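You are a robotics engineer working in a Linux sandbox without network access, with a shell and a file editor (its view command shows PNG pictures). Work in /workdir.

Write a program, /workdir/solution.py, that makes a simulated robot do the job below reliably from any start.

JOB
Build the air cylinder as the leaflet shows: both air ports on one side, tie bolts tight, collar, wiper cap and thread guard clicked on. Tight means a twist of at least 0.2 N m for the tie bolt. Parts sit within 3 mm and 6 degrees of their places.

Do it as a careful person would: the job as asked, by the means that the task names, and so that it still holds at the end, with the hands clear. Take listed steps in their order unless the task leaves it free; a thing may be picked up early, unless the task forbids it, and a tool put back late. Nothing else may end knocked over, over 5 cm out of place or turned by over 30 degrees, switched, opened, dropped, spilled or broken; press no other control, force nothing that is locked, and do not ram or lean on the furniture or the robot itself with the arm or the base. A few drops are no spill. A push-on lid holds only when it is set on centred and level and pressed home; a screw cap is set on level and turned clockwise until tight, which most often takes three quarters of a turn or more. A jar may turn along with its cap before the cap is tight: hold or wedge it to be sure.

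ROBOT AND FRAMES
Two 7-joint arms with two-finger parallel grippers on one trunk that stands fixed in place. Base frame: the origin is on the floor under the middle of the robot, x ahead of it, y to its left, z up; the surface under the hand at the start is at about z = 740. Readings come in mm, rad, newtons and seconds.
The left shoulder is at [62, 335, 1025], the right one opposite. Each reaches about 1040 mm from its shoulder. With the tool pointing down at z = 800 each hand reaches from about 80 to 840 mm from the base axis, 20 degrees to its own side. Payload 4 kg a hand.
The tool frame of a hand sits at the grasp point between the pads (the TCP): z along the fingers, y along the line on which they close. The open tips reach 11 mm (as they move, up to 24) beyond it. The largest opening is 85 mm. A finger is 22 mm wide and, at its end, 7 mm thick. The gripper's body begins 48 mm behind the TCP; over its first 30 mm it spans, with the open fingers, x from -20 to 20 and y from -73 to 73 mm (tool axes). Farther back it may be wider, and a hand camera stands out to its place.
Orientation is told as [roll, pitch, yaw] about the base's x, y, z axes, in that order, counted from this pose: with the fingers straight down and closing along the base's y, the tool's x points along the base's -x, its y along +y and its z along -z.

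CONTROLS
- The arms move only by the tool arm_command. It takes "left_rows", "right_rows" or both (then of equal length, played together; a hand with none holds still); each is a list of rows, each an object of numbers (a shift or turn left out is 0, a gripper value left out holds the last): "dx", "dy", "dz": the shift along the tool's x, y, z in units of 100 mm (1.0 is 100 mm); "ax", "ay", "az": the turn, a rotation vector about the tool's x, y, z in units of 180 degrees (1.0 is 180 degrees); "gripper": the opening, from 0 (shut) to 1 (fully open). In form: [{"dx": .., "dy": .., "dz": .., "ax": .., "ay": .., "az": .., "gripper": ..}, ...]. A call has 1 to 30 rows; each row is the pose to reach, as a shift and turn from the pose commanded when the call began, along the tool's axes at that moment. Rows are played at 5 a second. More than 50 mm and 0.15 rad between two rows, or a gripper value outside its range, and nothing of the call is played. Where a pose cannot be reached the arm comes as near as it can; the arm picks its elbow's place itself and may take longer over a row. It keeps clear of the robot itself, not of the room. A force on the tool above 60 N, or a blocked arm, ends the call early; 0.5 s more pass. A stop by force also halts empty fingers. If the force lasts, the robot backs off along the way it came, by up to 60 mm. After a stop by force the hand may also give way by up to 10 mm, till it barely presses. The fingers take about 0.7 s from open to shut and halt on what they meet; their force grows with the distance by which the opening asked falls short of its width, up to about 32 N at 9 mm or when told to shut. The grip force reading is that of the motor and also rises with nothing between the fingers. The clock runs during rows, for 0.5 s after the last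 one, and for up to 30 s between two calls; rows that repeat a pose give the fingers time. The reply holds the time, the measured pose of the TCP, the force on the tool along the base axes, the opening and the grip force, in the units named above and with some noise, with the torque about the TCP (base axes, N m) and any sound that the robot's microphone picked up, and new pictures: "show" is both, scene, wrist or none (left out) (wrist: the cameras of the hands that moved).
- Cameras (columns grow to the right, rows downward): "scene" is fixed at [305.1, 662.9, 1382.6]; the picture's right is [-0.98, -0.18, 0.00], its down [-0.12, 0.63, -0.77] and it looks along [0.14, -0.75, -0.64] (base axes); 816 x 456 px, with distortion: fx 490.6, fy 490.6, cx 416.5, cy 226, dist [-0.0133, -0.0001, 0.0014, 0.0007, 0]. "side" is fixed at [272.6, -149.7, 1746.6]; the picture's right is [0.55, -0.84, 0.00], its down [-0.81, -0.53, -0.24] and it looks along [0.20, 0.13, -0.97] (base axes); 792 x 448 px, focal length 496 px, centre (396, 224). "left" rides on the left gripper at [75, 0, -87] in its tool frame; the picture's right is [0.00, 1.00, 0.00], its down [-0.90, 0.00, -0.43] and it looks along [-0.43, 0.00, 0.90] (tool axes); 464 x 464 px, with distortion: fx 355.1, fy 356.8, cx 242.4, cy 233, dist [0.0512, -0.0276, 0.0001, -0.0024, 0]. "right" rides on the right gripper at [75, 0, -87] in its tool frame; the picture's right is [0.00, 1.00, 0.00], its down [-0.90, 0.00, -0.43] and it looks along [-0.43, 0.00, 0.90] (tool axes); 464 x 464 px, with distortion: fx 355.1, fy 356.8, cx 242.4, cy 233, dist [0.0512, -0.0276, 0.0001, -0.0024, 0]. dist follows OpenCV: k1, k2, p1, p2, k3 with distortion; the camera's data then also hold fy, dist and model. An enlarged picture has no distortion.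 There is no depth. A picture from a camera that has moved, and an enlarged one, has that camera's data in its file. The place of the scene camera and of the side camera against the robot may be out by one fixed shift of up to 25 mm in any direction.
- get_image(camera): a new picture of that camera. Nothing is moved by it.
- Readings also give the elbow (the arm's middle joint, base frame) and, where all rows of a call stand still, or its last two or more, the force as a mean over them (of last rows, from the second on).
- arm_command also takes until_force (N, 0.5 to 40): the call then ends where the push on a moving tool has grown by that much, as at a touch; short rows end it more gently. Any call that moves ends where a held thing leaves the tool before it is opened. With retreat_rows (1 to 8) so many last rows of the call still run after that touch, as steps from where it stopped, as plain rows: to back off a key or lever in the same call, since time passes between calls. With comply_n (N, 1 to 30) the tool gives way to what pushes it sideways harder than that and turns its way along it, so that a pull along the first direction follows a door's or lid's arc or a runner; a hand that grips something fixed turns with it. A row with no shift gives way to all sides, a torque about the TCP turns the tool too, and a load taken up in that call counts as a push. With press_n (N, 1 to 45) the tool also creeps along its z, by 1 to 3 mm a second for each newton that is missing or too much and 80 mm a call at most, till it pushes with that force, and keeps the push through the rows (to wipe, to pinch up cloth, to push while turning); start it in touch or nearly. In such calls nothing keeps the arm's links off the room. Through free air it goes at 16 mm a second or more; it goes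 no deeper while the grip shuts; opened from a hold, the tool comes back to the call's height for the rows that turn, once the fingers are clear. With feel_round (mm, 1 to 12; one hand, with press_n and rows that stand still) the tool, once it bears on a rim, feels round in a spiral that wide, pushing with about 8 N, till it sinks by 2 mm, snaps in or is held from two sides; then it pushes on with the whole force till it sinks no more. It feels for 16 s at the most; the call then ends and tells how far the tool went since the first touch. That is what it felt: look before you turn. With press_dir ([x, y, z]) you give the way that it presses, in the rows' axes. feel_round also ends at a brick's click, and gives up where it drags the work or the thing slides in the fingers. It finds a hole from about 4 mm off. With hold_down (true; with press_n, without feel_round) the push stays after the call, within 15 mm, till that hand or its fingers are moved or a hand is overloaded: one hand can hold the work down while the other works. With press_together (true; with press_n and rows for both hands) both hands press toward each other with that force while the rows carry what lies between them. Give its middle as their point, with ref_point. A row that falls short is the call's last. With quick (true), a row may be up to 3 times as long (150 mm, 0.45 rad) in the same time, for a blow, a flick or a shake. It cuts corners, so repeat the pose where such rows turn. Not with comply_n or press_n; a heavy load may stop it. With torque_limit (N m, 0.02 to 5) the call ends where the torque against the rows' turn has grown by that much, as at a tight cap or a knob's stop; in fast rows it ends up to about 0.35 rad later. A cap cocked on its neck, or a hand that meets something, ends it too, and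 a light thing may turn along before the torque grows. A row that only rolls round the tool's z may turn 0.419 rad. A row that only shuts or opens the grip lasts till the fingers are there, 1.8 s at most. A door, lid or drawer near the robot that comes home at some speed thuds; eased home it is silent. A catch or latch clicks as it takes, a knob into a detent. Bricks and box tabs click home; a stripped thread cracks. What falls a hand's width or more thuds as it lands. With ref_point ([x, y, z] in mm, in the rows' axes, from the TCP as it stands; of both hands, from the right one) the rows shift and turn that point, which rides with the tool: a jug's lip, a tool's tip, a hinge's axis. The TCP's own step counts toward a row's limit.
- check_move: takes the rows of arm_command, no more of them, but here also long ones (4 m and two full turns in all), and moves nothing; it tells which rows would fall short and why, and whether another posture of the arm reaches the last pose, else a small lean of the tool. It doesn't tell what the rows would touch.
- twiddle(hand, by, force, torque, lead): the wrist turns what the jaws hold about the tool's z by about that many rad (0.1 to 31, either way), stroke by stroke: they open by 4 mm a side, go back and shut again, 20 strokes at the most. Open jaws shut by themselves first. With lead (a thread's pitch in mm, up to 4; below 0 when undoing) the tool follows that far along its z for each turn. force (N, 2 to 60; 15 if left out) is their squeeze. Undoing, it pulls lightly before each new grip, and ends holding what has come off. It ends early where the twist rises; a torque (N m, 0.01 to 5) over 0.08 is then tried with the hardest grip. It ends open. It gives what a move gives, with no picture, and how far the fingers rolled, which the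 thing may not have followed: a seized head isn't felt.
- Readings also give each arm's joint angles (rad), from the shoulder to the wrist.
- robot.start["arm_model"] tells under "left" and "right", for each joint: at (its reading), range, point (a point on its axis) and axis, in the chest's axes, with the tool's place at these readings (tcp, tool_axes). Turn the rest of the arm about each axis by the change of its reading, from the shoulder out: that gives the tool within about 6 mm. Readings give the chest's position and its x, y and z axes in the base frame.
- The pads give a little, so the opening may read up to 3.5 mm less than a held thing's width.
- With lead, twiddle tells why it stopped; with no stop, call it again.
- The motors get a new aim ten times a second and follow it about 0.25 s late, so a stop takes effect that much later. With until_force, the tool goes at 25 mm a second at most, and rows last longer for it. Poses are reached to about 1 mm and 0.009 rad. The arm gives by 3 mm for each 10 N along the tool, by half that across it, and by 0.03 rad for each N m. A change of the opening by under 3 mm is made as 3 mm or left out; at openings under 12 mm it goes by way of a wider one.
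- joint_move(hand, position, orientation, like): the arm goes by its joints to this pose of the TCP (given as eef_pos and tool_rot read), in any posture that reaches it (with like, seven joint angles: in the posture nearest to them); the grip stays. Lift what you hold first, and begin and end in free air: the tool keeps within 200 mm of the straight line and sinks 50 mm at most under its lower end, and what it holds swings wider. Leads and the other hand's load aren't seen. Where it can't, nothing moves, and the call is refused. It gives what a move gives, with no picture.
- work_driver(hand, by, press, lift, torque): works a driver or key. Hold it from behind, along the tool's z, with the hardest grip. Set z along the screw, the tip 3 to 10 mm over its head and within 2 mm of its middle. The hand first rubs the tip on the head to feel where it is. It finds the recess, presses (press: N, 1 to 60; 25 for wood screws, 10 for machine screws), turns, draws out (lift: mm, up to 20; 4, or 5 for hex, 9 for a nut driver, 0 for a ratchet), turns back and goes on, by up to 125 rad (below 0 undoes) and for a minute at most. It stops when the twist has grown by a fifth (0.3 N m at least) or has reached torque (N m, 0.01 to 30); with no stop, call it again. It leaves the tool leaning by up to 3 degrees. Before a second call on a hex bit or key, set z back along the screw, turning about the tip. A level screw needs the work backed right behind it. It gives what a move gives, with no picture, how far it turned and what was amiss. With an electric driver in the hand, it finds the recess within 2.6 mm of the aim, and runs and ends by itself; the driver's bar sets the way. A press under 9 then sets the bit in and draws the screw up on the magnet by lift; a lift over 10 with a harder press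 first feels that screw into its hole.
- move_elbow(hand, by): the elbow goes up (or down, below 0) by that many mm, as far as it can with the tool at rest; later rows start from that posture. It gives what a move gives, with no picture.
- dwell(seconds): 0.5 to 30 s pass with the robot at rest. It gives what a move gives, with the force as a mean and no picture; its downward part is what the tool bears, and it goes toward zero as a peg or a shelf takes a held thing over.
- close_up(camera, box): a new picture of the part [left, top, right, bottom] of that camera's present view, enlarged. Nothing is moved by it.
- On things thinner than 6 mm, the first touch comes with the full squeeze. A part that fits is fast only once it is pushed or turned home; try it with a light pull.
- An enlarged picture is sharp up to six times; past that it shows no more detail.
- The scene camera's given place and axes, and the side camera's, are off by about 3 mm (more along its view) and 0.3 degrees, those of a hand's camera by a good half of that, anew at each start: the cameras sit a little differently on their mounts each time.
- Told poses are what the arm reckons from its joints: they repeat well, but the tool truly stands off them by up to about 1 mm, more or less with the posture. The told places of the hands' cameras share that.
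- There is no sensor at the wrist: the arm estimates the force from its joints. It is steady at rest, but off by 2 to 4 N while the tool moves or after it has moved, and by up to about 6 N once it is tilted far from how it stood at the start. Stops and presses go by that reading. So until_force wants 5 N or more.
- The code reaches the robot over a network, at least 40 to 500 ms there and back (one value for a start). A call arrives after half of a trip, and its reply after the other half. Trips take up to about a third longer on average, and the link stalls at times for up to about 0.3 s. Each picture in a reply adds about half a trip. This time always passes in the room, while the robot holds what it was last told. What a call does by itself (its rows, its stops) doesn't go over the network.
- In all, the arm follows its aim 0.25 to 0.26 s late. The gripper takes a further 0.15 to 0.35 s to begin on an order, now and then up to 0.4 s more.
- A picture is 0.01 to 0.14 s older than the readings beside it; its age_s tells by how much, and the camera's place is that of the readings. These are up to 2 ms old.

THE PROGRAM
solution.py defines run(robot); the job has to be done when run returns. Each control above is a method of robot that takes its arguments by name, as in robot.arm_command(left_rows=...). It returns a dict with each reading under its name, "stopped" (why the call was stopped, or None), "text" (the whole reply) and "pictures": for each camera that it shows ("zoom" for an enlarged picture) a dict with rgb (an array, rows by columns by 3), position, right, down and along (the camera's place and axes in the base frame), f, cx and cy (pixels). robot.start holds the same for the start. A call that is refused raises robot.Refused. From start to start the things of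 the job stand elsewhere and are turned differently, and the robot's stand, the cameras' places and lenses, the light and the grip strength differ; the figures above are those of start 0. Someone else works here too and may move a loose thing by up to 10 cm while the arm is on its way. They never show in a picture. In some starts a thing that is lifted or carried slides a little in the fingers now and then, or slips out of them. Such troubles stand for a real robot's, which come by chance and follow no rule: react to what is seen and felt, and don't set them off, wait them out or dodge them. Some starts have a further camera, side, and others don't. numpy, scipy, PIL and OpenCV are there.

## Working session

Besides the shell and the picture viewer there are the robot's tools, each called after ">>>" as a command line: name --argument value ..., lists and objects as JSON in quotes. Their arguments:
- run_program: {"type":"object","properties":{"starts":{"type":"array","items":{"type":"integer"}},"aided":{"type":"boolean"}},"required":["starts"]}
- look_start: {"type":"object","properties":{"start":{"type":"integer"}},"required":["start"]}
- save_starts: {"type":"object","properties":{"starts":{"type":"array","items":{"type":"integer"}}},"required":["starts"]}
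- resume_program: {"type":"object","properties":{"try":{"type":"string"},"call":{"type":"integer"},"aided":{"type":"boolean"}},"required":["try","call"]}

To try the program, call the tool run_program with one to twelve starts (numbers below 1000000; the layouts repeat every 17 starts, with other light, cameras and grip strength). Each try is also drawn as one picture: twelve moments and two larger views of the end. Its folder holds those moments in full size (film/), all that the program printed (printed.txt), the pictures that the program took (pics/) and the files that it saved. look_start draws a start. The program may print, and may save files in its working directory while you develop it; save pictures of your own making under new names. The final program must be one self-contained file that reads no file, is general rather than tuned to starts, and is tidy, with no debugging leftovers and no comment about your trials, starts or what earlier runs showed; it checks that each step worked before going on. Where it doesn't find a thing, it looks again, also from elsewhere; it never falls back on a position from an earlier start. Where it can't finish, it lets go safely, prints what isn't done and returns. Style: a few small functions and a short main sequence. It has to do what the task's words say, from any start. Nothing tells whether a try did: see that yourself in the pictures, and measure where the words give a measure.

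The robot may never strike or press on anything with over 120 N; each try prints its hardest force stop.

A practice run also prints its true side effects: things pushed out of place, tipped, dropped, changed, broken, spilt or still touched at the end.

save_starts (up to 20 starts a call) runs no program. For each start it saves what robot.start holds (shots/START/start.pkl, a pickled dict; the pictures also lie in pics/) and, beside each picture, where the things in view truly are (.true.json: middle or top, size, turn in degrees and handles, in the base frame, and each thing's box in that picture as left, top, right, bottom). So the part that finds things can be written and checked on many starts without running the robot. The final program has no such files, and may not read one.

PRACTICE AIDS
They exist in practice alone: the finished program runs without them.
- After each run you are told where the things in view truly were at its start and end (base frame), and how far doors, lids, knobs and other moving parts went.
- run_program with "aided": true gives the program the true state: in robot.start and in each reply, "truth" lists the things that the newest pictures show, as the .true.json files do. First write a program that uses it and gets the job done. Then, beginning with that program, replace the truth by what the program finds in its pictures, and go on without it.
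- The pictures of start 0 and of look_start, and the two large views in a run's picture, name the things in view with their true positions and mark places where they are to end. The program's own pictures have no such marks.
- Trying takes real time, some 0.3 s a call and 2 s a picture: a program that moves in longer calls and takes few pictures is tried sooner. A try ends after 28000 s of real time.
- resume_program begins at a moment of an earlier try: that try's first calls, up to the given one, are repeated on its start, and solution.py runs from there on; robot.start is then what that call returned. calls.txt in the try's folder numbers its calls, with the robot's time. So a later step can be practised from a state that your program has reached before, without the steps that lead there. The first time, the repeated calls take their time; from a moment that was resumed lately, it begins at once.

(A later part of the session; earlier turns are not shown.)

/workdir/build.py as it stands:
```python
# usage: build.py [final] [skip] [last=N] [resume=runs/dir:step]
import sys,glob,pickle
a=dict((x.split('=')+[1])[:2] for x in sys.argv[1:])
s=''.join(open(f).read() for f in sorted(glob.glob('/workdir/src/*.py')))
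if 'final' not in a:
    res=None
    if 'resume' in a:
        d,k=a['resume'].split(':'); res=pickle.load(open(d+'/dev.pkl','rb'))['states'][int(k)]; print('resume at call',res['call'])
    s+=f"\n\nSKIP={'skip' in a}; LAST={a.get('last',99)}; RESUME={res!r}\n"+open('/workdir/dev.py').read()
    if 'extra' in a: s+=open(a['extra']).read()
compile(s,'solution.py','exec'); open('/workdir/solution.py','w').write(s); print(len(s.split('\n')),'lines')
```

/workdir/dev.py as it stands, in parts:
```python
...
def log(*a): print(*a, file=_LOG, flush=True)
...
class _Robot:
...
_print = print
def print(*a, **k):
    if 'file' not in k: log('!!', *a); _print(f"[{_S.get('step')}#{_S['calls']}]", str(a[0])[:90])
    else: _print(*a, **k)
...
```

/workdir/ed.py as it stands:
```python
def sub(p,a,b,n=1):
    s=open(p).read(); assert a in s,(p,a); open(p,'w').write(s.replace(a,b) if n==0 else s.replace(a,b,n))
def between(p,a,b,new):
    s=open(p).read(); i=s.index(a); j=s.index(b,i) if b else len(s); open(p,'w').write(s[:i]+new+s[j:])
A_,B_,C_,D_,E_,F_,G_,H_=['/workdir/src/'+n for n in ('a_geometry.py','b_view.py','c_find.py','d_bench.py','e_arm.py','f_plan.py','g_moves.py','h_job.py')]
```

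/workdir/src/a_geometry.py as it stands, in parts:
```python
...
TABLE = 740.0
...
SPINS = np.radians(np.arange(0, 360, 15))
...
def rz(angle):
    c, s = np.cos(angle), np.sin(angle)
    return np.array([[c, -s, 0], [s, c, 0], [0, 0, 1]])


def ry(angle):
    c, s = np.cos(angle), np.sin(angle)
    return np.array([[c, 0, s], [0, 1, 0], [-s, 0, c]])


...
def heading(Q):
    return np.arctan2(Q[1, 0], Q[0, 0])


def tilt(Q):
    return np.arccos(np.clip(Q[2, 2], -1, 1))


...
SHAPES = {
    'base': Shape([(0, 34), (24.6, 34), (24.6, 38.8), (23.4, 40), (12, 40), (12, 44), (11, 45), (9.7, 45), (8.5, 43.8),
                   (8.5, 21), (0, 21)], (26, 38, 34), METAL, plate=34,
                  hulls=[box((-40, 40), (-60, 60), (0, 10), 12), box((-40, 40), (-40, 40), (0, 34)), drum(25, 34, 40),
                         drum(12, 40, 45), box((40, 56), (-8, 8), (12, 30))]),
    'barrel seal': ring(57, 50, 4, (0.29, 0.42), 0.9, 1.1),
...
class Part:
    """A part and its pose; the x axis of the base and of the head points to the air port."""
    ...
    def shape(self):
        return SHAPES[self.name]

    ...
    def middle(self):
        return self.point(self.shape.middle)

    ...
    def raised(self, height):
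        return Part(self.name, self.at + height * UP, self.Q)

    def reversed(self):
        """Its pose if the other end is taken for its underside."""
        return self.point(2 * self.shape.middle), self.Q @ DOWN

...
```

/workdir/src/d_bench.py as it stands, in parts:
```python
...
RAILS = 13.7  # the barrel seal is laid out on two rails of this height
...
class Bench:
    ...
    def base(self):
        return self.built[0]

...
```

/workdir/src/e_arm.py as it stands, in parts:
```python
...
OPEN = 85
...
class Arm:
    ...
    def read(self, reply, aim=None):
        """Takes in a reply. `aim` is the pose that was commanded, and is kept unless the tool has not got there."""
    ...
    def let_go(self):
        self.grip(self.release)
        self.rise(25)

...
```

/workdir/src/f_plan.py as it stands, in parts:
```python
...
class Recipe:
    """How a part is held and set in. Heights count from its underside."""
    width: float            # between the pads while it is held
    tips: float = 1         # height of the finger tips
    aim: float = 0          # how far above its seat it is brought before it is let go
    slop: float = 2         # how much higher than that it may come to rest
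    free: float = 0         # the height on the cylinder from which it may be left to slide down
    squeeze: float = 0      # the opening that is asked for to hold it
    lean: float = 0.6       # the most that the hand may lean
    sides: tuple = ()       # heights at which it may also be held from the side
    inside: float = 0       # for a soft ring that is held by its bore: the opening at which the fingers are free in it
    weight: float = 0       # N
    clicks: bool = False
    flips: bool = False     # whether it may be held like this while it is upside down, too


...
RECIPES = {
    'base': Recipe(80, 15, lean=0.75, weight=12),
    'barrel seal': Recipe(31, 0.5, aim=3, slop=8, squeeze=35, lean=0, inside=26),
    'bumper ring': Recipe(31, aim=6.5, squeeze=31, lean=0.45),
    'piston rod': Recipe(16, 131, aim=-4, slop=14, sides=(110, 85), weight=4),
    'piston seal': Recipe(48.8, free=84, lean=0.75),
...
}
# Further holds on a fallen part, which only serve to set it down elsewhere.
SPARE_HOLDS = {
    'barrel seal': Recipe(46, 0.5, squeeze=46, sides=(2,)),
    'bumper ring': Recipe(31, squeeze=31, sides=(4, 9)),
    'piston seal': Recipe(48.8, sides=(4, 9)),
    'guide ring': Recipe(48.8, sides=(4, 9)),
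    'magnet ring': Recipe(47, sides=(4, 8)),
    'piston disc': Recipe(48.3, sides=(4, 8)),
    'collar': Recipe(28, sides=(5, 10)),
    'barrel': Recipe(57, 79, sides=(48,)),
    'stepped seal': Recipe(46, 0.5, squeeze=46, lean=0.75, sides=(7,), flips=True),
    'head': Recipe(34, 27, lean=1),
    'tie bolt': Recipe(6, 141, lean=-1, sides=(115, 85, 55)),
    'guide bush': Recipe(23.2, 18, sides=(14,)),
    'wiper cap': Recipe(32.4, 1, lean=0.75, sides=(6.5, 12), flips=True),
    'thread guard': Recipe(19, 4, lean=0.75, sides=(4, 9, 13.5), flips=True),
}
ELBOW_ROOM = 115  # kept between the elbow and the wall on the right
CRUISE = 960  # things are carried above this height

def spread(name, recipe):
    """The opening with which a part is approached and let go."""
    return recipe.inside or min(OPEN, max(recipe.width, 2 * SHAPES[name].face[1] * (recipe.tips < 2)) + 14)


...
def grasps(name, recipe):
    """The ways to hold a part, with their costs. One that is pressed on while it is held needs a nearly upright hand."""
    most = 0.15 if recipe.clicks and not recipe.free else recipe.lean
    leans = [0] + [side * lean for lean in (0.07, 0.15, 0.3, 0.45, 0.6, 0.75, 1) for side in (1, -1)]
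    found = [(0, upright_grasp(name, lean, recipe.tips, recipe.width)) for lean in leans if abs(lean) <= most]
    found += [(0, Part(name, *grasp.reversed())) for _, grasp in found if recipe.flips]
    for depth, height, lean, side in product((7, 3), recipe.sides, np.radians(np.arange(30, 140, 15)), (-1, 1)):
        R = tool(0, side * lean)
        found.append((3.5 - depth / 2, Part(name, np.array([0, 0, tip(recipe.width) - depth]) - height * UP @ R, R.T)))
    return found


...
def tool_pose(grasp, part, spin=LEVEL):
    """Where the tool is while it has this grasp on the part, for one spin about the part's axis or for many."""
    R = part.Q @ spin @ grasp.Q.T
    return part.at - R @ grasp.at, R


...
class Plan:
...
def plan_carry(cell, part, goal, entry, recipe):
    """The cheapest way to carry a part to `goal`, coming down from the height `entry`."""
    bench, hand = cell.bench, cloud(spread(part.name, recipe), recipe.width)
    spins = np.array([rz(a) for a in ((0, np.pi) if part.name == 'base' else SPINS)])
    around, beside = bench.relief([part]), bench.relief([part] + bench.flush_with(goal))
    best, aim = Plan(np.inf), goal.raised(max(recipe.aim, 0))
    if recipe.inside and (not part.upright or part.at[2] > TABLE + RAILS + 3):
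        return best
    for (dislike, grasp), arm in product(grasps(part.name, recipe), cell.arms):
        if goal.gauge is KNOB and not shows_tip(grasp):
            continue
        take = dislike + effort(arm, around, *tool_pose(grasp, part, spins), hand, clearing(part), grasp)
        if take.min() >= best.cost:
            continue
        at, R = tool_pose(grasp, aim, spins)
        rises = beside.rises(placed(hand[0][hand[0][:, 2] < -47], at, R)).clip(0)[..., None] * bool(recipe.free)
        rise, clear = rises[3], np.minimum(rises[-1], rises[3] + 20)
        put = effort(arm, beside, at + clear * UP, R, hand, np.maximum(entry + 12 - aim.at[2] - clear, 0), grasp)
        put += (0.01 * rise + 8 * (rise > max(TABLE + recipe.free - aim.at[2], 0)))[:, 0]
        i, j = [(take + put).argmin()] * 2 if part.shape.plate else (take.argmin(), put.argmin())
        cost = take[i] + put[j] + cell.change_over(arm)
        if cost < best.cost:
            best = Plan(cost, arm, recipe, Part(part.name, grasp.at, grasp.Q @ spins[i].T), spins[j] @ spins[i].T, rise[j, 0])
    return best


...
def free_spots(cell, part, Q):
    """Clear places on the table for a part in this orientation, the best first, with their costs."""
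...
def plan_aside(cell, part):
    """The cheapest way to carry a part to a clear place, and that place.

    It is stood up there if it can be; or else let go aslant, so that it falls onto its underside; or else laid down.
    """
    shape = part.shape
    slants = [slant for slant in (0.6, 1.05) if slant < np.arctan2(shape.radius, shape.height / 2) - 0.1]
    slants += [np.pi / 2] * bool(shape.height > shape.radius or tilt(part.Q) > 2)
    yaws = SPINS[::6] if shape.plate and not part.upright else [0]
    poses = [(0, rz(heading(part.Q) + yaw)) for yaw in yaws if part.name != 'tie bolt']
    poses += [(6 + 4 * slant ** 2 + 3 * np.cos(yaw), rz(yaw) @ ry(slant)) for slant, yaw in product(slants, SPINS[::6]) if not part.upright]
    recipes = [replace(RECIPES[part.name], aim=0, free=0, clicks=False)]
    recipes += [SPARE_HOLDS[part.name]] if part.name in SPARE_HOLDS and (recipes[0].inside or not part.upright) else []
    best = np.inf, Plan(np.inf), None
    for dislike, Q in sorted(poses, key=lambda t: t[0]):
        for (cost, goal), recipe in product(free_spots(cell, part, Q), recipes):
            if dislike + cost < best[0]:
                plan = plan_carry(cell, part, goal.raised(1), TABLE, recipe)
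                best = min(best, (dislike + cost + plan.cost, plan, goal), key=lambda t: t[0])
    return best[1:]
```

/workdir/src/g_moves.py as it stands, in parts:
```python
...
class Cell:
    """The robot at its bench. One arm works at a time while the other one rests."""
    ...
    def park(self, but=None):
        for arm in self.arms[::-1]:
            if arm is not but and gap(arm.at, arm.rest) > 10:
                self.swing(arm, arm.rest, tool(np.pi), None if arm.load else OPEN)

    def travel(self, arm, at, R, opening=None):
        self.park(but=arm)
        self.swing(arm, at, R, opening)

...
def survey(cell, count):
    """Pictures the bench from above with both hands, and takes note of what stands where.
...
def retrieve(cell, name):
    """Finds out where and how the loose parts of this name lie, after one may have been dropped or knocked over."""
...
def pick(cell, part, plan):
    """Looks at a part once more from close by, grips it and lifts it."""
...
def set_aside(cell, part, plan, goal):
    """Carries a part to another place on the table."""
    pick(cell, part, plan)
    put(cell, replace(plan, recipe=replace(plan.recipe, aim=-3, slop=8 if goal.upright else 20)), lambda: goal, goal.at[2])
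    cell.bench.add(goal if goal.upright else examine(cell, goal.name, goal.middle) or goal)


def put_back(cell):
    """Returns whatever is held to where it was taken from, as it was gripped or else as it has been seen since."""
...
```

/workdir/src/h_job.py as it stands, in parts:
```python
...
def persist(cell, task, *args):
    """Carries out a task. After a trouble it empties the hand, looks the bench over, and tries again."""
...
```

```bash
cd /workdir; cp -r src src_bak5; cat ed.py; python3 - <<'EOF'
from ed import *
sub(F_, """    inside: float = 0       # for a soft ring that is held by its bore: the opening at which the fingers are free in it
""", """    inside: float = 0       # for a soft ring that is held by its bore: the opening at which the fingers are free in it
    wall: float = 0         # for a soft ring that is held by its wall: how far that is from its axis
""")
sub(F_, "'barrel seal': Recipe(46, 0.5, squeeze=46, sides=(2,)),", "'barrel seal': Recipe(3.5, -2.5, lean=1, wall=26),")
sub(F_, "'stepped seal': Recipe(46, 0.5, squeeze=46, lean=0.75, sides=(7,), flips=True),", "'stepped seal': Recipe(30, 4.5, squeeze=28, lean=1, flips=True),")
sub(F_, """    return recipe.inside or min(OPEN, max(recipe.width, 2 * SHAPES[name].face[1] * (recipe.tips < 2)) + 14)
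""", """    across = 2 * SHAPES[name].face[1] * bool(recipe.squeeze or 0 < recipe.tips < 2)
    return recipe.inside or min(OPEN, max(recipe.width, across) + 14)
""")
sub(F_, """    found += [(0, Part(name, *grasp.reversed())) for _, grasp in found if recipe.flips]
""", """    found += [(0, Part(name, *grasp.reversed())) for _, grasp in found if recipe.flips]
    if recipe.wall:
        found = [(0, Part(name, grasp.at + [0, side * recipe.wall, 0], grasp.Q)) for (_, grasp), side in product(found, (-1, 1))]
""")
sub(F_, "if recipe.inside and (not part.upright or part.at[2] > TABLE + RAILS + 3):", "if recipe.inside and not part.upright:")
sub(F_, "if part.name in SPARE_HOLDS and (recipes[0].inside or not part.upright) else []", "if part.name in SPARE_HOLDS and (not part.upright or part.at[2] > TABLE + RAILS + 3) else []")
EOF
cat > x7.py <<'EOF'

# experiment: lean the soft rings on the base or turn them over, then lay them flat again
def _truth(cell, name):
    r = cell.robot.get_image(camera='side' if 'side' in cell.robot.start['pictures'] else 'scene')
    return [(np.round(t['centre']).tolist(), round(t.get('tilt', 0))) for t in r.get('truth') or [] if t['name'] == name]
def run(robot):
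    _S['t0'] = _time.time(); r = _Robot(robot); cell = Cell(r); b = cell.bench
    try:
        persist(cell, get_ready)
        for name, how, dist, slant in (('barrel seal', 'lean', 58, 0.7), ('stepped seal', 'lean', 60, 0.7), ('barrel seal', 'lean', 35, 0.3), ('stepped seal', 'flip', 0, 2.0)):
            _S['step'] += 1; log(f"==== step {_S['step']} {name} {how}")
            try:
                part = next(p for p in b.loose if p.name == name)
                recipe = RECIPES[name] if how == 'lean' else SPARE_HOLDS[name]
                best = (Plan(np.inf), None)
                for yaw in (SPINS[::3] if how == 'flip' else heading(b.base.Q) + np.array([0.5, 1, 1.5]) * np.pi):
                    goal = Part(name, b.base.at + rz(yaw) @ [dist, 0, 52], rz(yaw) @ ry(slant)) if how == 'lean' else free_spots(cell, part, rz(yaw) @ ry(-slant))[0][1].raised(15)
                    plan = plan_carry(cell, part, goal, TABLE, replace(recipe, aim=0))
                    best = min(best, (plan, goal), key=lambda t: t[0].cost)
                plan, goal = best
                if not plan.arm: _print(name, 'no plan to tip'); continue
                pick(cell, part, plan); arm = plan.arm; w = arm.width
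                cell.travel(arm, *tool_pose(arm.load, goal, plan.spin)); arm.let_go()
                survey(cell, 0); t0 = _truth(cell, name); retrieve(cell, name); out = []
                for _ in range(3):
                    part = next((p for p in b.loose if p.name == name), None)
                    if part is None: out.append('lost'); break
                    out.append(f'{part.middle.round()} {np.degrees(tilt(part.Q)):.0f}')
                    if part.upright and part.at[2] < 743: break
                    plan, spot = plan_aside(cell, part)
                    if not plan.arm: out.append('no plan'); break
                    set_aside(cell, part, plan, spot); out.append(f'(c{plan.cost:.0f} w{plan.recipe.width} h{plan.arm.hold} to {np.degrees(tilt(spot.Q)):.0f})')
                cell.park(); _print(name, how, 'w', w, t0, *out, _truth(cell, name))
            except cell.faults as f:
                print(f'{name}: {f}'); put_back(cell)
        cell.park()
    except Exception:
        log(_tb.format_exc()); _print(_tb.format_exc()[-500:])
    _pickle.dump({k: _S.get(k) for k in ('fits', 'states', 'errs', 'replies', 'exams')}, open('dev.pkl', 'wb'))
EOF
python3 build.py extra=x7.py
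```

```text
def sub(p,a,b,n=1):
    s=open(p).read(); assert a in s,(p,a); open(p,'w').write(s.replace(a,b) if n==0 else s.replace(a,b,n))
def between(p,a,b,new):
    s=open(p).read(); i=s.index(a); j=s.index(b,i) if b else len(s); open(p,'w').write(s[:i]+new+s[j:])
A_,B_,C_,D_,E_,F_,G_,H_=['/workdir/src/'+n for n in ('a_geometry.py','b_view.py','c_find.py','d_bench.py','e_arm.py','f_plan.py','g_moves.py','h_job.py')]
1957 lines
```

>>> run_program --starts '[85,87,88,92]' --aided true

```text
start 85: the program ran to its end; ended at 1161 s after 435 calls; force stops 0; side effects: none; picture: runs/043_start85/film.png
truly, at the start (base frame, mm): cylinder base middle [439.0, 129.0, 762.0], turned -89.0 degrees; barrel seal middle [565.0, -40.0, 755.0], turned -90.0 degrees; bumper ring middle [342.0, 76.0, 744.0], turned -72.0 degrees; piston rod middle [309.0, -172.0, 828.0], turned -171.0 degrees; piston seal middle [372.0, -254.0, 744.0], turned -135.0 degrees; guide ring middle [477.0, -141.0, 745.0], turned -15.0 degrees; magnet ring middle [317.0, 264.0, 744.0], turned 68.0 degrees; piston seal middle [393.0, -172.0, 744.0], turned 82.0 degrees; piston disc middle [365.0, -70.0, 744.0], turned -164.0 degrees; cylinder barrel middle [508.0, 306.0, 788.0], turned 102.0 degrees; stepped seal middle [560.0, 149.0, 745.0], turned 162.0 degrees; cylinder head middle [414.0, -363.0, 759.0], turned 96.0 degrees; guide bush middle [652.0, -258.0, 753.0], turned 63.0 degrees; tie bolt middle [566.0, -111.0, 826.0], turned -90.0 degrees; tie bolt middle [566.0, -167.0, 826.0], turned -90.0 degrees; tie bolt middle [566.0, -223.0, 826.0], turned -90.0 degrees
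truly, at the end (base frame, mm): cylinder base middle [443.0, 129.0, 762.0], turned -91.0 degrees; barrel seal middle [553.0, 62.0, 742.0], turned 53.0 degrees; bumper ring middle [342.0, 76.0, 744.0], turned -72.0 degrees; piston rod middle [309.0, -172.0, 828.0], turned -171.0 degrees; piston seal middle [372.0, -254.0, 744.0], turned -135.0 degrees; guide ring middle [477.0, -141.0, 745.0], turned -15.0 degrees; magnet ring middle [317.0, 264.0, 744.0], turned 68.0 degrees; piston seal middle [393.0, -172.0, 744.0], turned 82.0 degrees; piston disc middle [365.0, -70.0, 744.0], turned -164.0 degrees; cylinder barrel middle [508.0, 306.0, 788.0], turned 102.0 degrees; stepped seal middle [334.0, 181.0, 745.0], turned 78.0 degrees; cylinder head middle [414.0, -363.0, 759.0], turned 96.0 degrees; guide bush middle [652.0, -258.0, 753.0], turned 63.0 degrees; tie bolt middle [566.0, -111.0, 826.0], turned -90.0 degrees; tie bolt middle [566.0, -167.0, 826.0], turned -90.0 degrees; tie bolt middle [566.0, -223.0, 826.0], turned -90.0 degrees
barrel seal lean w 35.1 [([449.0, 187.0, 760.0], 43)] [449. 186. 759.] 37 (c2 w3.5 h3.1 to 34) [423.  -4. 742.] 0 [([423.0, -4.0, 742.0], 0)]
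stepped seal lean w 25.0 [([447.0, 186.0, 761.0], 50)] [448. 185. 761.] 50 (c3 w30 h28.1 to 0) [329. 166. 744.] 0 [([430.0, 198.0, 752.0], 18)]
barrel seal lean w 34.7 [([446.0, 93.0, 778.0], 21)] [446.  93. 778.] 19 (c3 w3.5 h3.5 to 34) [553.  62. 742.] 0 [([553.0, 62.0, 742.0], 0)]
stepped seal flip w 30.0 [([443.0, 9.0, 744.0], 180)] [443.   9. 744.] 179 (c4 w30 h28.1 to 90) [440.   4. 743.] 178 (c4 w30 h28.5 to 90) [441.   1. 744.] 178 (c6 w30 h29.2 to 90) [([334.0, 181.0, 745.0], 0)]

start 87: the program ran to its end; ended at 891 s after 308 calls; force stops 0; side effects: none; picture: runs/043_start87/film.png
truly, at the start (base frame, mm): cylinder base middle [531.0, 83.0, 762.0], turned -109.0 degrees; barrel seal middle [665.0, -40.0, 755.0], turned -90.0 degrees; bumper ring middle [424.0, 78.0, 744.0], turned -5.0 degrees; piston rod middle [862.0, -194.0, 828.0], turned -151.0 degrees; piston seal middle [414.0, 154.0, 744.0], turned 84.0 degrees; guide ring middle [428.0, -404.0, 745.0], turned -128.0 degrees; magnet ring middle [645.0, 109.0, 744.0], turned 115.0 degrees; piston seal middle [507.0, -51.0, 744.0], turned -41.0 degrees; piston disc middle [500.0, -147.0, 744.0], turned -54.0 degrees; cylinder barrel middle [631.0, 280.0, 788.0], turned 140.0 degrees; stepped seal middle [459.0, 284.0, 745.0], turned -76.0 degrees; cylinder head middle [509.0, -296.0, 759.0], turned -4.0 degrees; guide bush middle [726.0, -103.0, 753.0], turned 1.0 degrees; tie bolt middle [666.0, -111.0, 826.0], turned -90.0 degrees; tie bolt middle [666.0, -167.0, 826.0], turned -90.0 degrees; tie bolt middle [666.0, -223.0, 826.0], turned -90.0 degrees
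truly, at the end (base frame, mm): cylinder base middle [531.0, 83.0, 762.0], turned -109.0 degrees; barrel seal middle [424.0, -14.0, 742.0], turned -51.0 degrees; bumper ring middle [424.0, 78.0, 744.0], turned -5.0 degrees; piston rod middle [862.0, -194.0, 828.0], turned -151.0 degrees; piston seal middle [414.0, 154.0, 744.0], turned 84.0 degrees; guide ring middle [428.0, -404.0, 745.0], turned -128.0 degrees; magnet ring middle [645.0, 109.0, 744.0], turned 115.0 degrees; piston seal middle [507.0, -51.0, 744.0], turned -41.0 degrees; piston disc middle [500.0, -147.0, 744.0], turned -54.0 degrees; cylinder barrel middle [631.0, 280.0, 788.0], turned 140.0 degrees; stepped seal middle [547.0, 127.0, 772.0], turned -60.0 degrees; cylinder head middle [509.0, -296.0, 759.0], turned -4.0 degrees; guide bush middle [726.0, -103.0, 753.0], turned 1.0 degrees; tie bolt middle [666.0, -111.0, 826.0], turned -90.0 degrees; tie bolt middle [666.0, -167.0, 826.0], turned -90.0 degrees; tie bolt middle [666.0, -223.0, 826.0], turned -90.0 degrees
barrel seal lean w 34.3 [([528.0, 127.0, 768.0], 36)] [528. 126. 766.] 33 (c9 w3.5 h3.6 to 34) [425. -13. 742.] 0 [([426.0, -14.0, 742.0], 0)]
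stepped seal lean w 24.4 [([533.0, 129.0, 777.0], 79)] [532. 128. 777.] 77 (c4 w30 h28.3 to 0) [ 420. -108.  744.] 0 [([547.0, 127.0, 772.0], 56)]
barrel seal lean w 34.8 [([523.0, 51.0, 779.0], 20)] [522.  51. 779.] 18 (c2 w3.5 h3.6 to 34) [423. -14. 742.] 0 [([424.0, -14.0, 742.0], 0)]
[4#305] stepped seal: the stepped seal is not where it was

start 88: the program ran to its end; ended at 784 s after 299 calls; force stops 0; side effects: none; picture: runs/043_start88/film.png
truly, at the start (base frame, mm): cylinder base middle [509.0, 16.0, 762.0], turned -95.0 degrees; barrel seal middle [665.0, -140.0, 755.0], turned -90.0 degrees; bumper ring middle [592.0, 229.0, 744.0], turned 113.0 degrees; piston rod middle [497.0, -223.0, 828.0], turned -165.0 degrees; piston seal middle [465.0, -128.0, 744.0], turned -31.0 degrees; guide ring middle [515.0, -511.0, 745.0], turned -19.0 degrees; magnet ring middle [478.0, 186.0, 744.0], turned -40.0 degrees; piston seal middle [451.0, -416.0, 744.0], turned 68.0 degrees; piston disc middle [715.0, -45.0, 744.0], turned 91.0 degrees; cylinder barrel middle [403.0, 89.0, 788.0], turned 1.0 degrees; stepped seal middle [621.0, 69.0, 745.0], turned -179.0 degrees; cylinder head middle [801.0, -452.0, 759.0], turned -57.0 degrees; guide bush middle [604.0, -171.0, 753.0], turned -90.0 degrees; tie bolt middle [666.0, -211.0, 826.0], turned -90.0 degrees; tie bolt middle [666.0, -267.0, 826.0], turned -90.0 degrees; tie bolt middle [666.0, -323.0, 826.0], turned -90.0 degrees
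truly, at the end (base frame, mm): cylinder base middle [509.0, 15.0, 762.0], turned -95.0 degrees; barrel seal middle [426.0, -51.0, 742.0], turned -25.0 degrees; bumper ring middle [592.0, 229.0, 744.0], turned 113.0 degrees; piston rod middle [497.0, -223.0, 828.0], turned -165.0 degrees; piston seal middle [465.0, -128.0, 744.0], turned -31.0 degrees; guide ring middle [515.0, -511.0, 745.0], turned -19.0 degrees; magnet ring middle [478.0, 186.0, 744.0], turned -40.0 degrees; piston seal middle [451.0, -416.0, 744.0], turned 68.0 degrees; piston disc middle [715.0, -45.0, 744.0], turned 91.0 degrees; cylinder barrel middle [403.0, 89.0, 788.0], turned 1.0 degrees; stepped seal middle [530.0, 58.0, 775.0], turned -10.0 degrees; cylinder head middle [801.0, -452.0, 759.0], turned -57.0 degrees; guide bush middle [604.0, -171.0, 753.0], turned -90.0 degrees; tie bolt middle [666.0, -211.0, 826.0], turned -90.0 degrees; tie bolt middle [666.0, -267.0, 826.0], turned -90.0 degrees; tie bolt middle [666.0, -323.0, 826.0], turned -90.0 degrees
barrel seal lean w 35.1 [([509.0, -43.0, 760.0], 43)] [510. -43. 760.] 43 (c1 w3.5 h3.5 to 34) [426. -50. 742.] 0 [([426.0, -50.0, 742.0], 0)]
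stepped seal lean w 24.0 [([506.0, 60.0, 777.0], 74)] [505.  60. 777.] 71 (c3 w30 h27.5 to 0) [410. 164. 744.] 0 [([530.0, 58.0, 775.0], 67)]
barrel seal lean w 34.3 [([516.0, -17.0, 779.0], 19)] [516. -17. 779.] 18 (c3 w3.5 h3.2 to 34) [426. -51. 742.] 0 [([426.0, -51.0, 742.0], 0)]
[4#296] stepped seal: the stepped seal is not where it was

start 92: the program ran to its end; ended at 554 s after 218 calls; force stops 0; side effects: none; picture: runs/043_start92/film.png
truly, at the start (base frame, mm): cylinder base middle [623.0, -25.0, 762.0], turned 171.0 degrees; barrel seal middle [715.0, -140.0, 755.0], turned -90.0 degrees; bumper ring middle [465.0, -129.0, 744.0], turned 85.0 degrees; piston rod middle [492.0, -518.0, 828.0], turned 138.0 degrees; piston seal middle [505.0, 38.0, 744.0], turned 45.0 degrees; guide ring middle [574.0, -188.0, 745.0], turned 134.0 degrees; magnet ring middle [649.0, 181.0, 744.0], turned -76.0 degrees; piston seal middle [661.0, -139.0, 744.0], turned -95.0 degrees; piston disc middle [515.0, 125.0, 744.0], turned -92.0 degrees; cylinder barrel middle [750.0, 185.0, 788.0], turned 44.0 degrees; stepped seal middle [640.0, 95.0, 745.0], turned 109.0 degrees; cylinder head middle [630.0, -445.0, 759.0], turned -70.0 degrees; guide bush middle [623.0, -315.0, 753.0], turned 179.0 degrees; tie bolt middle [716.0, -211.0, 826.0], turned -90.0 degrees; tie bolt middle [716.0, -267.0, 826.0], turned -90.0 degrees; tie bolt middle [716.0, -323.0, 826.0], turned -90.0 degrees
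truly, at the end (base frame, mm): cylinder base middle [548.0, -50.0, 762.0], turned 170.0 degrees; barrel seal middle [511.0, -98.0, 762.0], turned 28.0 degrees; bumper ring middle [465.0, -129.0, 744.0], turned 85.0 degrees; piston rod middle [492.0, -518.0, 828.0], turned 138.0 degrees; piston seal middle [505.0, 38.0, 744.0], turned 45.0 degrees; guide ring middle [574.0, -188.0, 745.0], turned 134.0 degrees; magnet ring middle [649.0, 181.0, 744.0], turned -76.0 degrees; piston seal middle [661.0, -139.0, 744.0], turned -95.0 degrees; piston disc middle [515.0, 125.0, 744.0], turned -92.0 degrees; cylinder barrel middle [750.0, 185.0, 788.0], turned 44.0 degrees; stepped seal middle [486.0, -71.0, 763.0], turned 116.0 degrees; cylinder head middle [630.0, -445.0, 759.0], turned -70.0 degrees; guide bush middle [623.0, -315.0, 753.0], turned 179.0 degrees; tie bolt middle [716.0, -211.0, 826.0], turned -90.0 degrees; tie bolt middle [716.0, -267.0, 826.0], turned -90.0 degrees; tie bolt middle [716.0, -323.0, 826.0], turned -90.0 degrees
barrel seal lean w 34.4 [([522.0, -95.0, 767.0], 73)] [522. -94. 767.] 73 no plan [([522.0, -95.0, 767.0], 73)]
stepped seal lean w 24.5 [([497.0, -65.0, 772.0], 57)] [498. -64. 772.] 56 (c3 w30 h28.1 to 0) [583.  49. 744.] 0 [([486.0, -71.0, 763.0], 57)]
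barrel seal no plan to tip
[4#215] stepped seal: the stepped seal is not where it was
```

```bash
cd /workdir; python3 - <<'EOF'
from ed import *
between(F_, "# Further holds on a fallen part", "ELBOW_ROOM", '''# Further holds on a fallen part, which only serve to set it down elsewhere.
SPARE_HOLDS = (
    ('barrel seal', Recipe(3.5, -2.5, lean=1, wall=26)),
    ('bumper ring', Recipe(31, squeeze=31, sides=(4, 9))),
    ('piston seal', Recipe(48.8, sides=(4, 9))),
    ('guide ring', Recipe(48.8, sides=(4, 9))),
    ('magnet ring', Recipe(47, sides=(4, 8))),
    ('piston disc', Recipe(48.3, sides=(4, 8))),
    ('collar', Recipe(28, sides=(5, 10))),
    ('barrel', Recipe(57, 79, sides=(48,))),
    ('stepped seal', Recipe(9, 0.5, lean=1, wall=24.5, flips=True)),
    ('stepped seal', Recipe(30, 4.5, squeeze=28, lean=0.15)),
    ('head', Recipe(34, 27, lean=1)),
    ('tie bolt', Recipe(6, 141, lean=-1, sides=(115, 85, 55))),
    ('guide bush', Recipe(23.2, 18, sides=(14,))),
    ('wiper cap', Recipe(32.4, 1, lean=0.75, sides=(6.5, 12), flips=True)),
    ('thread guard', Recipe(19, 4, lean=0.75, sides=(4, 9, 13.5), flips=True)),
)
''')
sub(F_, "across = 2 * SHAPES[name].face[1] * bool(recipe.squeeze or 0 < recipe.tips < 2)", "across = 2 * SHAPES[name].face[1] if (recipe.squeeze or recipe.tips < 2) and not recipe.wall else 0")
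sub(F_, "for slant in (0.6, 1.05) if", "for slant in (0.6, 1.05, 1.25) if")
sub(F_, "    recipes += [SPARE_HOLDS[part.name]] if part.name in SPARE_HOLDS and (not part.upright or part.at[2] > TABLE + RAILS + 3) else []\n",
"""    if not part.upright or part.at[2] > TABLE + RAILS + 3:
        recipes += [recipe for name, recipe in SPARE_HOLDS if name == part.name]
""")
sub(F_, "    slants += [np.pi / 2] * bool(shape.height > shape.radius or tilt(part.Q) > 2)", "    slants += [np.pi / 2] * bool(shape.height > shape.radius or tilt(part.Q) > 2)")
EOF
grep -n "SPARE_HOLDS" src/*.py t4.py x*.py | cut -c1-120
sed -i 's/else SPARE_HOLDS\[name\]/else next(r for n, r in SPARE_HOLDS if n == name)/' x7.py
python3 - <<'EOF'
s=open('/workdir/x7.py').read()
s=s.replace("(('barrel seal', 'lean', 58, 0.7), ('stepped seal', 'lean', 60, 0.7), ('barrel seal', 'lean', 35, 0.3), ('stepped seal', 'flip', 0, 2.0))","(('stepped seal', 'lean', 60, 0.7), ('stepped seal', 'flip', 0, 2.0), ('stepped seal', 'lean', 35, 0.3))")
open('/workdir/x7.py','w').write(s)
EOF
python3 build.py extra=x7.py
```

```text
src/f_plan.py:43:SPARE_HOLDS = (
src/f_plan.py:230:        recipes += [recipe for name, recipe in SPARE_HOLDS if name == part.name]
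x5.py:16:                recipe = SPARE_HOLDS[name] if RECIPES[name].inside or name in ('wiper cap', 'thread guard') els
x7.py:14:                recipe = RECIPES[name] if how == 'lean' else SPARE_HOLDS[name]
1959 lines
```

>>> run_program --starts '[85,87,88,92]' --aided true

```text
start 85: the program ran to its end; ended at 621 s after 248 calls; force stops 0; side effects: none; picture: runs/044_start85/film.png
truly, at the start (base frame, mm): cylinder base middle [439.0, 129.0, 762.0], turned -89.0 degrees; barrel seal middle [565.0, -40.0, 755.0], turned -90.0 degrees; bumper ring middle [342.0, 76.0, 744.0], turned -72.0 degrees; piston rod middle [309.0, -172.0, 828.0], turned -171.0 degrees; piston seal middle [372.0, -254.0, 744.0], turned -135.0 degrees; guide ring middle [477.0, -141.0, 745.0], turned -15.0 degrees; magnet ring middle [317.0, 264.0, 744.0], turned 68.0 degrees; piston seal middle [393.0, -172.0, 744.0], turned 82.0 degrees; piston disc middle [365.0, -70.0, 744.0], turned -164.0 degrees; cylinder barrel middle [508.0, 306.0, 788.0], turned 102.0 degrees; stepped seal middle [560.0, 149.0, 745.0], turned 162.0 degrees; cylinder head middle [414.0, -363.0, 759.0], turned 96.0 degrees; guide bush middle [652.0, -258.0, 753.0], turned 63.0 degrees; tie bolt middle [566.0, -111.0, 826.0], turned -90.0 degrees; tie bolt middle [566.0, -167.0, 826.0], turned -90.0 degrees; tie bolt middle [566.0, -223.0, 826.0], turned -90.0 degrees
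truly, at the end (base frame, mm): cylinder base middle [439.0, 129.0, 762.0], turned -89.0 degrees; barrel seal middle [565.0, -40.0, 755.0], turned -90.0 degrees; bumper ring middle [342.0, 76.0, 744.0], turned -72.0 degrees; piston rod middle [309.0, -172.0, 828.0], turned -171.0 degrees; piston seal middle [372.0, -254.0, 744.0], turned -135.0 degrees; guide ring middle [477.0, -141.0, 745.0], turned -15.0 degrees; magnet ring middle [317.0, 264.0, 744.0], turned 68.0 degrees; piston seal middle [393.0, -172.0, 744.0], turned 82.0 degrees; piston disc middle [365.0, -70.0, 744.0], turned -164.0 degrees; cylinder barrel middle [508.0, 306.0, 788.0], turned 102.0 degrees; stepped seal middle [448.0, 92.0, 780.0], turned 123.0 degrees; cylinder head middle [414.0, -363.0, 759.0], turned 96.0 degrees; guide bush middle [652.0, -258.0, 753.0], turned 63.0 degrees; tie bolt middle [566.0, -111.0, 826.0], turned -90.0 degrees; tie bolt middle [566.0, -167.0, 826.0], turned -90.0 degrees; tie bolt middle [566.0, -223.0, 826.0], turned -90.0 degrees
stepped seal lean w 24.2 [([462.0, 174.0, 778.0], 88)] [462. 174. 778.] 88 (c6 w9 h7.4 to 0) [416.   0. 744.] 0 [([416.0, -1.0, 745.0], 0)]
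stepped seal flip w 9.0 [([445.0, 14.0, 745.0], 0)] [445.  15. 744.] 0 [([445.0, 14.0, 745.0], 0)]
stepped seal lean w 24.6 [([448.0, 94.0, 781.0], 20)] [448.  94. 780.] 20 (c1 w30 h28.5 to 0) [416.   0. 744.] 0 [([448.0, 92.0, 780.0], 16)]

start 87: the program ran to its end; ended at 358 s after 123 calls; force stops 0; side effects: none; picture: runs/044_start87/film.png
truly, at the start (base frame, mm): cylinder base middle [531.0, 83.0, 762.0], turned -109.0 degrees; barrel seal middle [665.0, -40.0, 755.0], turned -90.0 degrees; bumper ring middle [424.0, 78.0, 744.0], turned -5.0 degrees; piston rod middle [862.0, -194.0, 828.0], turned -151.0 degrees; piston seal middle [414.0, 154.0, 744.0], turned 84.0 degrees; guide ring middle [428.0, -404.0, 745.0], turned -128.0 degrees; magnet ring middle [645.0, 109.0, 744.0], turned 115.0 degrees; piston seal middle [507.0, -51.0, 744.0], turned -41.0 degrees; piston disc middle [500.0, -147.0, 744.0], turned -54.0 degrees; cylinder barrel middle [631.0, 280.0, 788.0], turned 140.0 degrees; stepped seal middle [459.0, 284.0, 745.0], turned -76.0 degrees; cylinder head middle [509.0, -296.0, 759.0], turned -4.0 degrees; guide bush middle [726.0, -103.0, 753.0], turned 1.0 degrees; tie bolt middle [666.0, -111.0, 826.0], turned -90.0 degrees; tie bolt middle [666.0, -167.0, 826.0], turned -90.0 degrees; tie bolt middle [666.0, -223.0, 826.0], turned -90.0 degrees
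truly, at the end (base frame, mm): cylinder base middle [531.0, 83.0, 762.0], turned -109.0 degrees; barrel seal middle [665.0, -40.0, 755.0], turned -90.0 degrees; bumper ring middle [424.0, 78.0, 744.0], turned -5.0 degrees; piston rod middle [862.0, -194.0, 828.0], turned -151.0 degrees; piston seal middle [414.0, 154.0, 744.0], turned 84.0 degrees; guide ring middle [428.0, -404.0, 745.0], turned -128.0 degrees; magnet ring middle [645.0, 109.0, 744.0], turned 115.0 degrees; piston seal middle [507.0, -51.0, 744.0], turned -41.0 degrees; piston disc middle [500.0, -147.0, 744.0], turned -54.0 degrees; cylinder barrel middle [631.0, 280.0, 788.0], turned 140.0 degrees; stepped seal middle [540.0, 140.0, 761.0], turned -53.0 degrees; cylinder head middle [509.0, -296.0, 759.0], turned -4.0 degrees; guide bush middle [726.0, -103.0, 753.0], turned 1.0 degrees; tie bolt middle [666.0, -111.0, 826.0], turned -90.0 degrees; tie bolt middle [666.0, -167.0, 826.0], turned -90.0 degrees; tie bolt middle [666.0, -223.0, 826.0], turned -90.0 degrees
[1#116] stepped seal: the fingers do not get down round the stepped seal
[2#120] stepped seal: the stepped seal is not where it was
stepped seal no plan to tip

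start 88: the program ran to its end; ended at 348 s after 125 calls; force stops 0; side effects: none; picture: runs/044_start88/film.png
truly, at the start (base frame, mm): cylinder base middle [509.0, 16.0, 762.0], turned -95.0 degrees; barrel seal middle [665.0, -140.0, 755.0], turned -90.0 degrees; bumper ring middle [592.0, 229.0, 744.0], turned 113.0 degrees; piston rod middle [497.0, -223.0, 828.0], turned -165.0 degrees; piston seal middle [465.0, -128.0, 744.0], turned -31.0 degrees; guide ring middle [515.0, -511.0, 745.0], turned -19.0 degrees; magnet ring middle [478.0, 186.0, 744.0], turned -40.0 degrees; piston seal middle [451.0, -416.0, 744.0], turned 68.0 degrees; piston disc middle [715.0, -45.0, 744.0], turned 91.0 degrees; cylinder barrel middle [403.0, 89.0, 788.0], turned 1.0 degrees; stepped seal middle [621.0, 69.0, 745.0], turned -179.0 degrees; cylinder head middle [801.0, -452.0, 759.0], turned -57.0 degrees; guide bush middle [604.0, -171.0, 753.0], turned -90.0 degrees; tie bolt middle [666.0, -211.0, 826.0], turned -90.0 degrees; tie bolt middle [666.0, -267.0, 826.0], turned -90.0 degrees; tie bolt middle [666.0, -323.0, 826.0], turned -90.0 degrees
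truly, at the end (base frame, mm): cylinder base middle [509.0, 16.0, 762.0], turned -95.0 degrees; barrel seal middle [665.0, -140.0, 755.0], turned -90.0 degrees; bumper ring middle [592.0, 229.0, 744.0], turned 113.0 degrees; piston rod middle [497.0, -223.0, 828.0], turned -165.0 degrees; piston seal middle [465.0, -128.0, 744.0], turned -31.0 degrees; guide ring middle [515.0, -511.0, 745.0], turned -19.0 degrees; magnet ring middle [478.0, 186.0, 744.0], turned -40.0 degrees; piston seal middle [451.0, -416.0, 744.0], turned 68.0 degrees; piston disc middle [715.0, -45.0, 744.0], turned 91.0 degrees; cylinder barrel middle [403.0, 89.0, 788.0], turned 1.0 degrees; stepped seal middle [495.0, 62.0, 770.0], turned -68.0 degrees; cylinder head middle [801.0, -452.0, 759.0], turned -57.0 degrees; guide bush middle [604.0, -171.0, 753.0], turned -90.0 degrees; tie bolt middle [666.0, -211.0, 826.0], turned -90.0 degrees; tie bolt middle [666.0, -267.0, 826.0], turned -90.0 degrees; tie bolt middle [666.0, -323.0, 826.0], turned -90.0 degrees
[1#118] stepped seal: the fingers missed the stepped seal
[2#122] stepped seal: the stepped seal is not where it was
stepped seal no plan to tip

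start 92: the program ran to its end; ended at 534 s after 205 calls; force stops 0; side effects: none; picture: runs/044_start92/film.png
truly, at the start (base frame, mm): cylinder base middle [623.0, -25.0, 762.0], turned 171.0 degrees; barrel seal middle [715.0, -140.0, 755.0], turned -90.0 degrees; bumper ring middle [465.0, -129.0, 744.0], turned 85.0 degrees; piston rod middle [492.0, -518.0, 828.0], turned 138.0 degrees; piston seal middle [505.0, 38.0, 744.0], turned 45.0 degrees; guide ring middle [574.0, -188.0, 745.0], turned 134.0 degrees; magnet ring middle [649.0, 181.0, 744.0], turned -76.0 degrees; piston seal middle [661.0, -139.0, 744.0], turned -95.0 degrees; piston disc middle [515.0, 125.0, 744.0], turned -92.0 degrees; cylinder barrel middle [750.0, 185.0, 788.0], turned 44.0 degrees; stepped seal middle [640.0, 95.0, 745.0], turned 109.0 degrees; cylinder head middle [630.0, -445.0, 759.0], turned -70.0 degrees; guide bush middle [623.0, -315.0, 753.0], turned 179.0 degrees; tie bolt middle [716.0, -211.0, 826.0], turned -90.0 degrees; tie bolt middle [716.0, -267.0, 826.0], turned -90.0 degrees; tie bolt middle [716.0, -323.0, 826.0], turned -90.0 degrees
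truly, at the end (base frame, mm): cylinder base middle [547.0, -40.0, 762.0], turned 175.0 degrees; barrel seal middle [715.0, -140.0, 755.0], turned -90.0 degrees; bumper ring middle [465.0, -129.0, 744.0], turned 85.0 degrees; piston rod middle [492.0, -518.0, 828.0], turned 138.0 degrees; piston seal middle [505.0, 38.0, 744.0], turned 45.0 degrees; guide ring middle [574.0, -188.0, 745.0], turned 134.0 degrees; magnet ring middle [649.0, 181.0, 744.0], turned -76.0 degrees; piston seal middle [661.0, -139.0, 744.0], turned -95.0 degrees; piston disc middle [515.0, 125.0, 744.0], turned -92.0 degrees; cylinder barrel middle [750.0, 185.0, 788.0], turned 44.0 degrees; stepped seal middle [529.0, -97.0, 764.0], turned -44.0 degrees; cylinder head middle [630.0, -445.0, 759.0], turned -70.0 degrees; guide bush middle [623.0, -315.0, 753.0], turned 179.0 degrees; tie bolt middle [716.0, -211.0, 826.0], turned -90.0 degrees; tie bolt middle [716.0, -267.0, 826.0], turned -90.0 degrees; tie bolt middle [716.0, -323.0, 826.0], turned -90.0 degrees
[0#78] Trouble: the base slipped out of the fingers
stepped seal lean w 23.9 [([533.0, -96.0, 766.0], 68)] [533. -95. 764.] 69 (c5 w30 h28.4 to 0) [452.  85. 744.] 0 [([529.0, -97.0, 764.0], 63)]
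[2#196] stepped seal: the stepped seal is not where it was
[3#202] stepped seal: the stepped seal is not where it was
```

```bash
cd /workdir; for r in 87 88; do grep -A14 "<< plan_aside" runs/044_start$r/log.txt | cut -c1-170 | head -18; grep "<< identify" runs/044_start$r/log.txt | cut -c1-200; done; echo; awk '/==== step 3/,0' runs/044_start85/log.txt | grep -A16 "<< plan_aside" | cut -c1-170;  awk '/==== step 2/,0' runs/044_start85/log.txt | head -22 | cut -c1-170
```

```text
<< plan_aside stepped seal cost 4.5 (array([419.5, -12. , 740. ]), array([0., 0., 1.]), 9) 1s
>> set_aside 
>> pick stepped seal [533.53 124.2  775.06] left cost 4.5 lean 0.82 rise 0
  #109 arm_c r t310.9 n2  p[559.6, 158.2, 971.7] F[1.5, -2.7, -0.1] w85.3
  #110 joint r t315.5 n0  p[240.0, -330.4, 1119.9] F[0.8, -2.1, 0.1] w85.3
  #111 arm_c r t316.7 n2 until_force=12 p[240.3, -330.2, 1119.9] F[0.8, -2.1, -0.1] w85.3
  #112 joint l t323.1 n0  p[520.9, 152.5, 989.5] F[-2.8, 1.6, 1.2] w84.8
  #113 arm_c l t329.1 n5 until_force=12 p[520.5, 152.1, 865.5] F[-2.7, 1.1, 2.4] w22.9
  #114 close_up left
    fit stepped seal [533.99 124.82 775.31] moved [0.47 0.61 0.26] rot [-51.   18.2  78.8] score 0.46 col 0.99 vis 0.40
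  #115 arm_c l t331.0 n2  p[521.2, 153.3, 855.6] F[-2.7, 0.5, 1.1] w22.9
  #116 arm_c l t335.3 n17 until_force=6 p[521.3, 152.8, 800.4] F[-2.4, 2.0, 3.8] w22.9 STOP stopped in row 17 (left hand): the force on the tool changed by as muc
!! stepped seal: the fingers do not get down round the stepped seal
==== step 2 stepped seal flip
>> pick stepped seal [533.99 124.82 775.31] left cost 5.4 lean 0.37 rise 0
<< identify stepped seal near [534. 133. 776.] views 3 score 0.49 (array([534.95, 128.21, 776.53]), array([0.32, 0.89, 0.33])) 4s
<< plan_aside stepped seal cost 4.6 (array([410.5, -63. , 740. ]), array([0., 0., 1.]), 9) 2s
>> set_aside 
>> pick stepped seal [505.72  55.46 776.12] left cost 4.6 lean 0.64 rise 0
  #109 arm_c r t290.6 n2  p[406.9, 38.5, 973.4] F[-0.9, 1.2, 1.2] w85.3
  #110 joint r t298.1 n0  p[239.9, -329.7, 1119.8] F[0.3, -0.8, 2.0] w85.3
  #111 arm_c r t299.1 n2 until_force=12 p[240.1, -329.7, 1119.7] F[0.2, -0.8, 2.0] w85.3
  #112 joint l t304.3 n0  p[487.3, 78.3, 989.6] F[0.3, 0.5, -0.9] w85.3
  #113 arm_c l t309.9 n5 until_force=12 p[486.6, 78.6, 867.8] F[0.7, 0.7, 1.2] w22.7
  #114 close_up left
    fit stepped seal [505.49  55.89 775.89] moved [-0.23  0.42 -0.23] rot [-55.5   4.3 139.4] score 0.33 col 0.99 vis 0.65
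  #115 arm_c l t311.1 n2  p[486.2, 78.9, 858.3] F[0.9, 0.9, 0.1] w22.7
  #116 arm_c l t315.1 n17 until_force=6 p[486.8, 79.0, 798.0] F[1.5, 0.8, -0.6] w22.7
  #117 arm_c l t317.1 n4  p[486.8, 79.0, 798.0] F[1.2, 1.1, -0.3] w0.0
  #118 arm_c l t319.1 n4  p[486.8, 79.0, 798.0] F[1.0, 0.9, -0.3] w22.7
!! stepped seal: the fingers missed the stepped seal
<< identify stepped seal near [510.  66. 776.] views 3 score 0.44 (array([506.06,  59.82, 777.19]), array([0.07, 0.97, 0.24])) 4s

<< plan_aside stepped seal cost 0.8 (array([416.5,   0. , 740. ]), array([0., 0., 1.]), 30) 2s
>> set_aside 
>> pick stepped seal [448.01  95.54 776.08] right cost 0.8 lean 0.2 rise 0
  #228 arm_c r t574.0 n3  p[348.8, 57.9, 973.7] F[1.0, -1.0, -0.3] w85.0
  #229 joint r t579.1 n0  p[448.7, 87.1, 977.4] F[0.4, -0.2, -0.1] w85.0
  #230 arm_c r t583.9 n4 until_force=12 p[448.2, 87.1, 874.8] F[-0.5, -0.3, 0.8] w71.4
  #231 close_up right
    fit stepped seal [447.9   95.05 776.08] moved [-0.11 -0.49 -0.  ] rot [  19.1   -0.1 -105.7] score 0.59 col 0.99 vis 1.00
  #232 arm_c r t585.0 n2  p[448.0, 85.8, 864.8] F[0.9, -0.7, 0.7] w71.4
  #233 arm_c r t589.0 n17 until_force=6 p[448.0, 86.0, 804.8] F[-0.1, -0.9, 0.2] w71.4
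  #234 arm_c r t591.0 n4  p[450.8, 85.8, 807.6] F[2.4, -2.1, 4.2] w28.5
  #235 arm_c r t592.5 n5  p[446.1, 87.0, 822.5] F[0.2, -0.4, -0.3] w28.1
  #236 arm_c r t593.5 n2  p[447.4, 86.4, 824.6] F[0.3, -0.6, 0.6] w28.1
  #237 arm_c r t595.1 n5  p[447.9, 86.2, 874.6] F[1.1, 0.5, 1.4] w28.1
>> put goal [416.5   0.  740. ] entry 740
  #238 arm_c r t596.6 n5  p[448.4, 86.7, 1001.3] F[0.3, -0.5, 0.8] w28.1
  #239 joint r t599.8 n0  p[419.8, -1.1, 992.5] F[0.7, -1.6, 0.1] w28.1
==== step 2 stepped seal flip
>> pick stepped seal [416.5   0.  740. ] left cost 6.6 lean 1.0 rise 0
  #128 joint l t335.3 n0  p[441.9, -10.4, 974.7] F[-0.5, 2.2, 1.0] w85.0
  #129 arm_c l t342.5 n6 until_force=12 p[441.8, -11.1, 813.2] F[0.2, 1.7, 0.3] w22.2
  #130 close_up left
    fit stepped seal [417.37  -0.4  739.83] moved [ 0.87 -0.4  -0.17] rot [ -0.   -0.  130.2] score 0.54 col 0.68 vis 0.65
  #131 arm_c l t343.7 n2  p[442.4, -10.8, 803.4] F[1.6, 2.2, 0.7] w22.2
  #132 arm_c l t346.6 n12 until_force=6 p[442.5, -10.5, 762.8] F[1.2, 2.2, 0.3] w22.2
  #133 arm_c l t348.4 n4  p[442.5, -10.6, 763.1] F[1.6, 1.7, 1.3] w9.0
  #134 arm_c l t350.1 n6  p[442.6, -10.8, 782.7] F[0.5, 2.3, -2.0] w9.0
  #135 arm_c l t351.5 n4  p[443.1, -11.1, 813.1] F[1.8, 2.5, -0.7] w9.0
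  #136 arm_c l t353.3 n6  p[442.6, -10.8, 983.2] F[0.7, 2.3, -1.6] w9.0
  #137 joint l t361.0 n0  p[402.5, -24.5, 997.4] F[-0.9, 1.0, -1.3] w9.0
  #138 arm_c l t370.2 n7 until_force=12 p[401.9, -24.2, 786.4] F[-1.5, 0.0, 0.5] w9.0
  #139 arm_c l t372.2 n4  p[401.9, -24.1, 786.4] F[-1.4, 0.0, 0.5] w23.0
  #140 arm_c l t373.7 n5  p[401.8, -23.9, 811.2] F[-2.0, -0.1, -1.6] w23.0
>> survey 
  #141 arm_c l t375.5 n6  p[402.0, -23.3, 997.9] F[-1.6, 0.6, -1.7] w23.0
  #142 joint l t381.3 n0  p[240.2, 329.9, 1120.6] F[0.3, 2.0, -0.9] w23.0
  #143 arm_c l t383.1 n2 until_force=12 p[240.1, 329.9, 1120.2] F[0.8, 0.8, -0.6] w85.0
  #144 joint l t385.9 n0  p[419.8, 179.6, 1079.3] F[-2.3, 1.6, 0.4] w85.0
  #145 arm_c l t386.8 n2 until_force=12 p[419.7, 180.0, 1079.5] F[-2.2, 1.6, 0.4] w85.0
```

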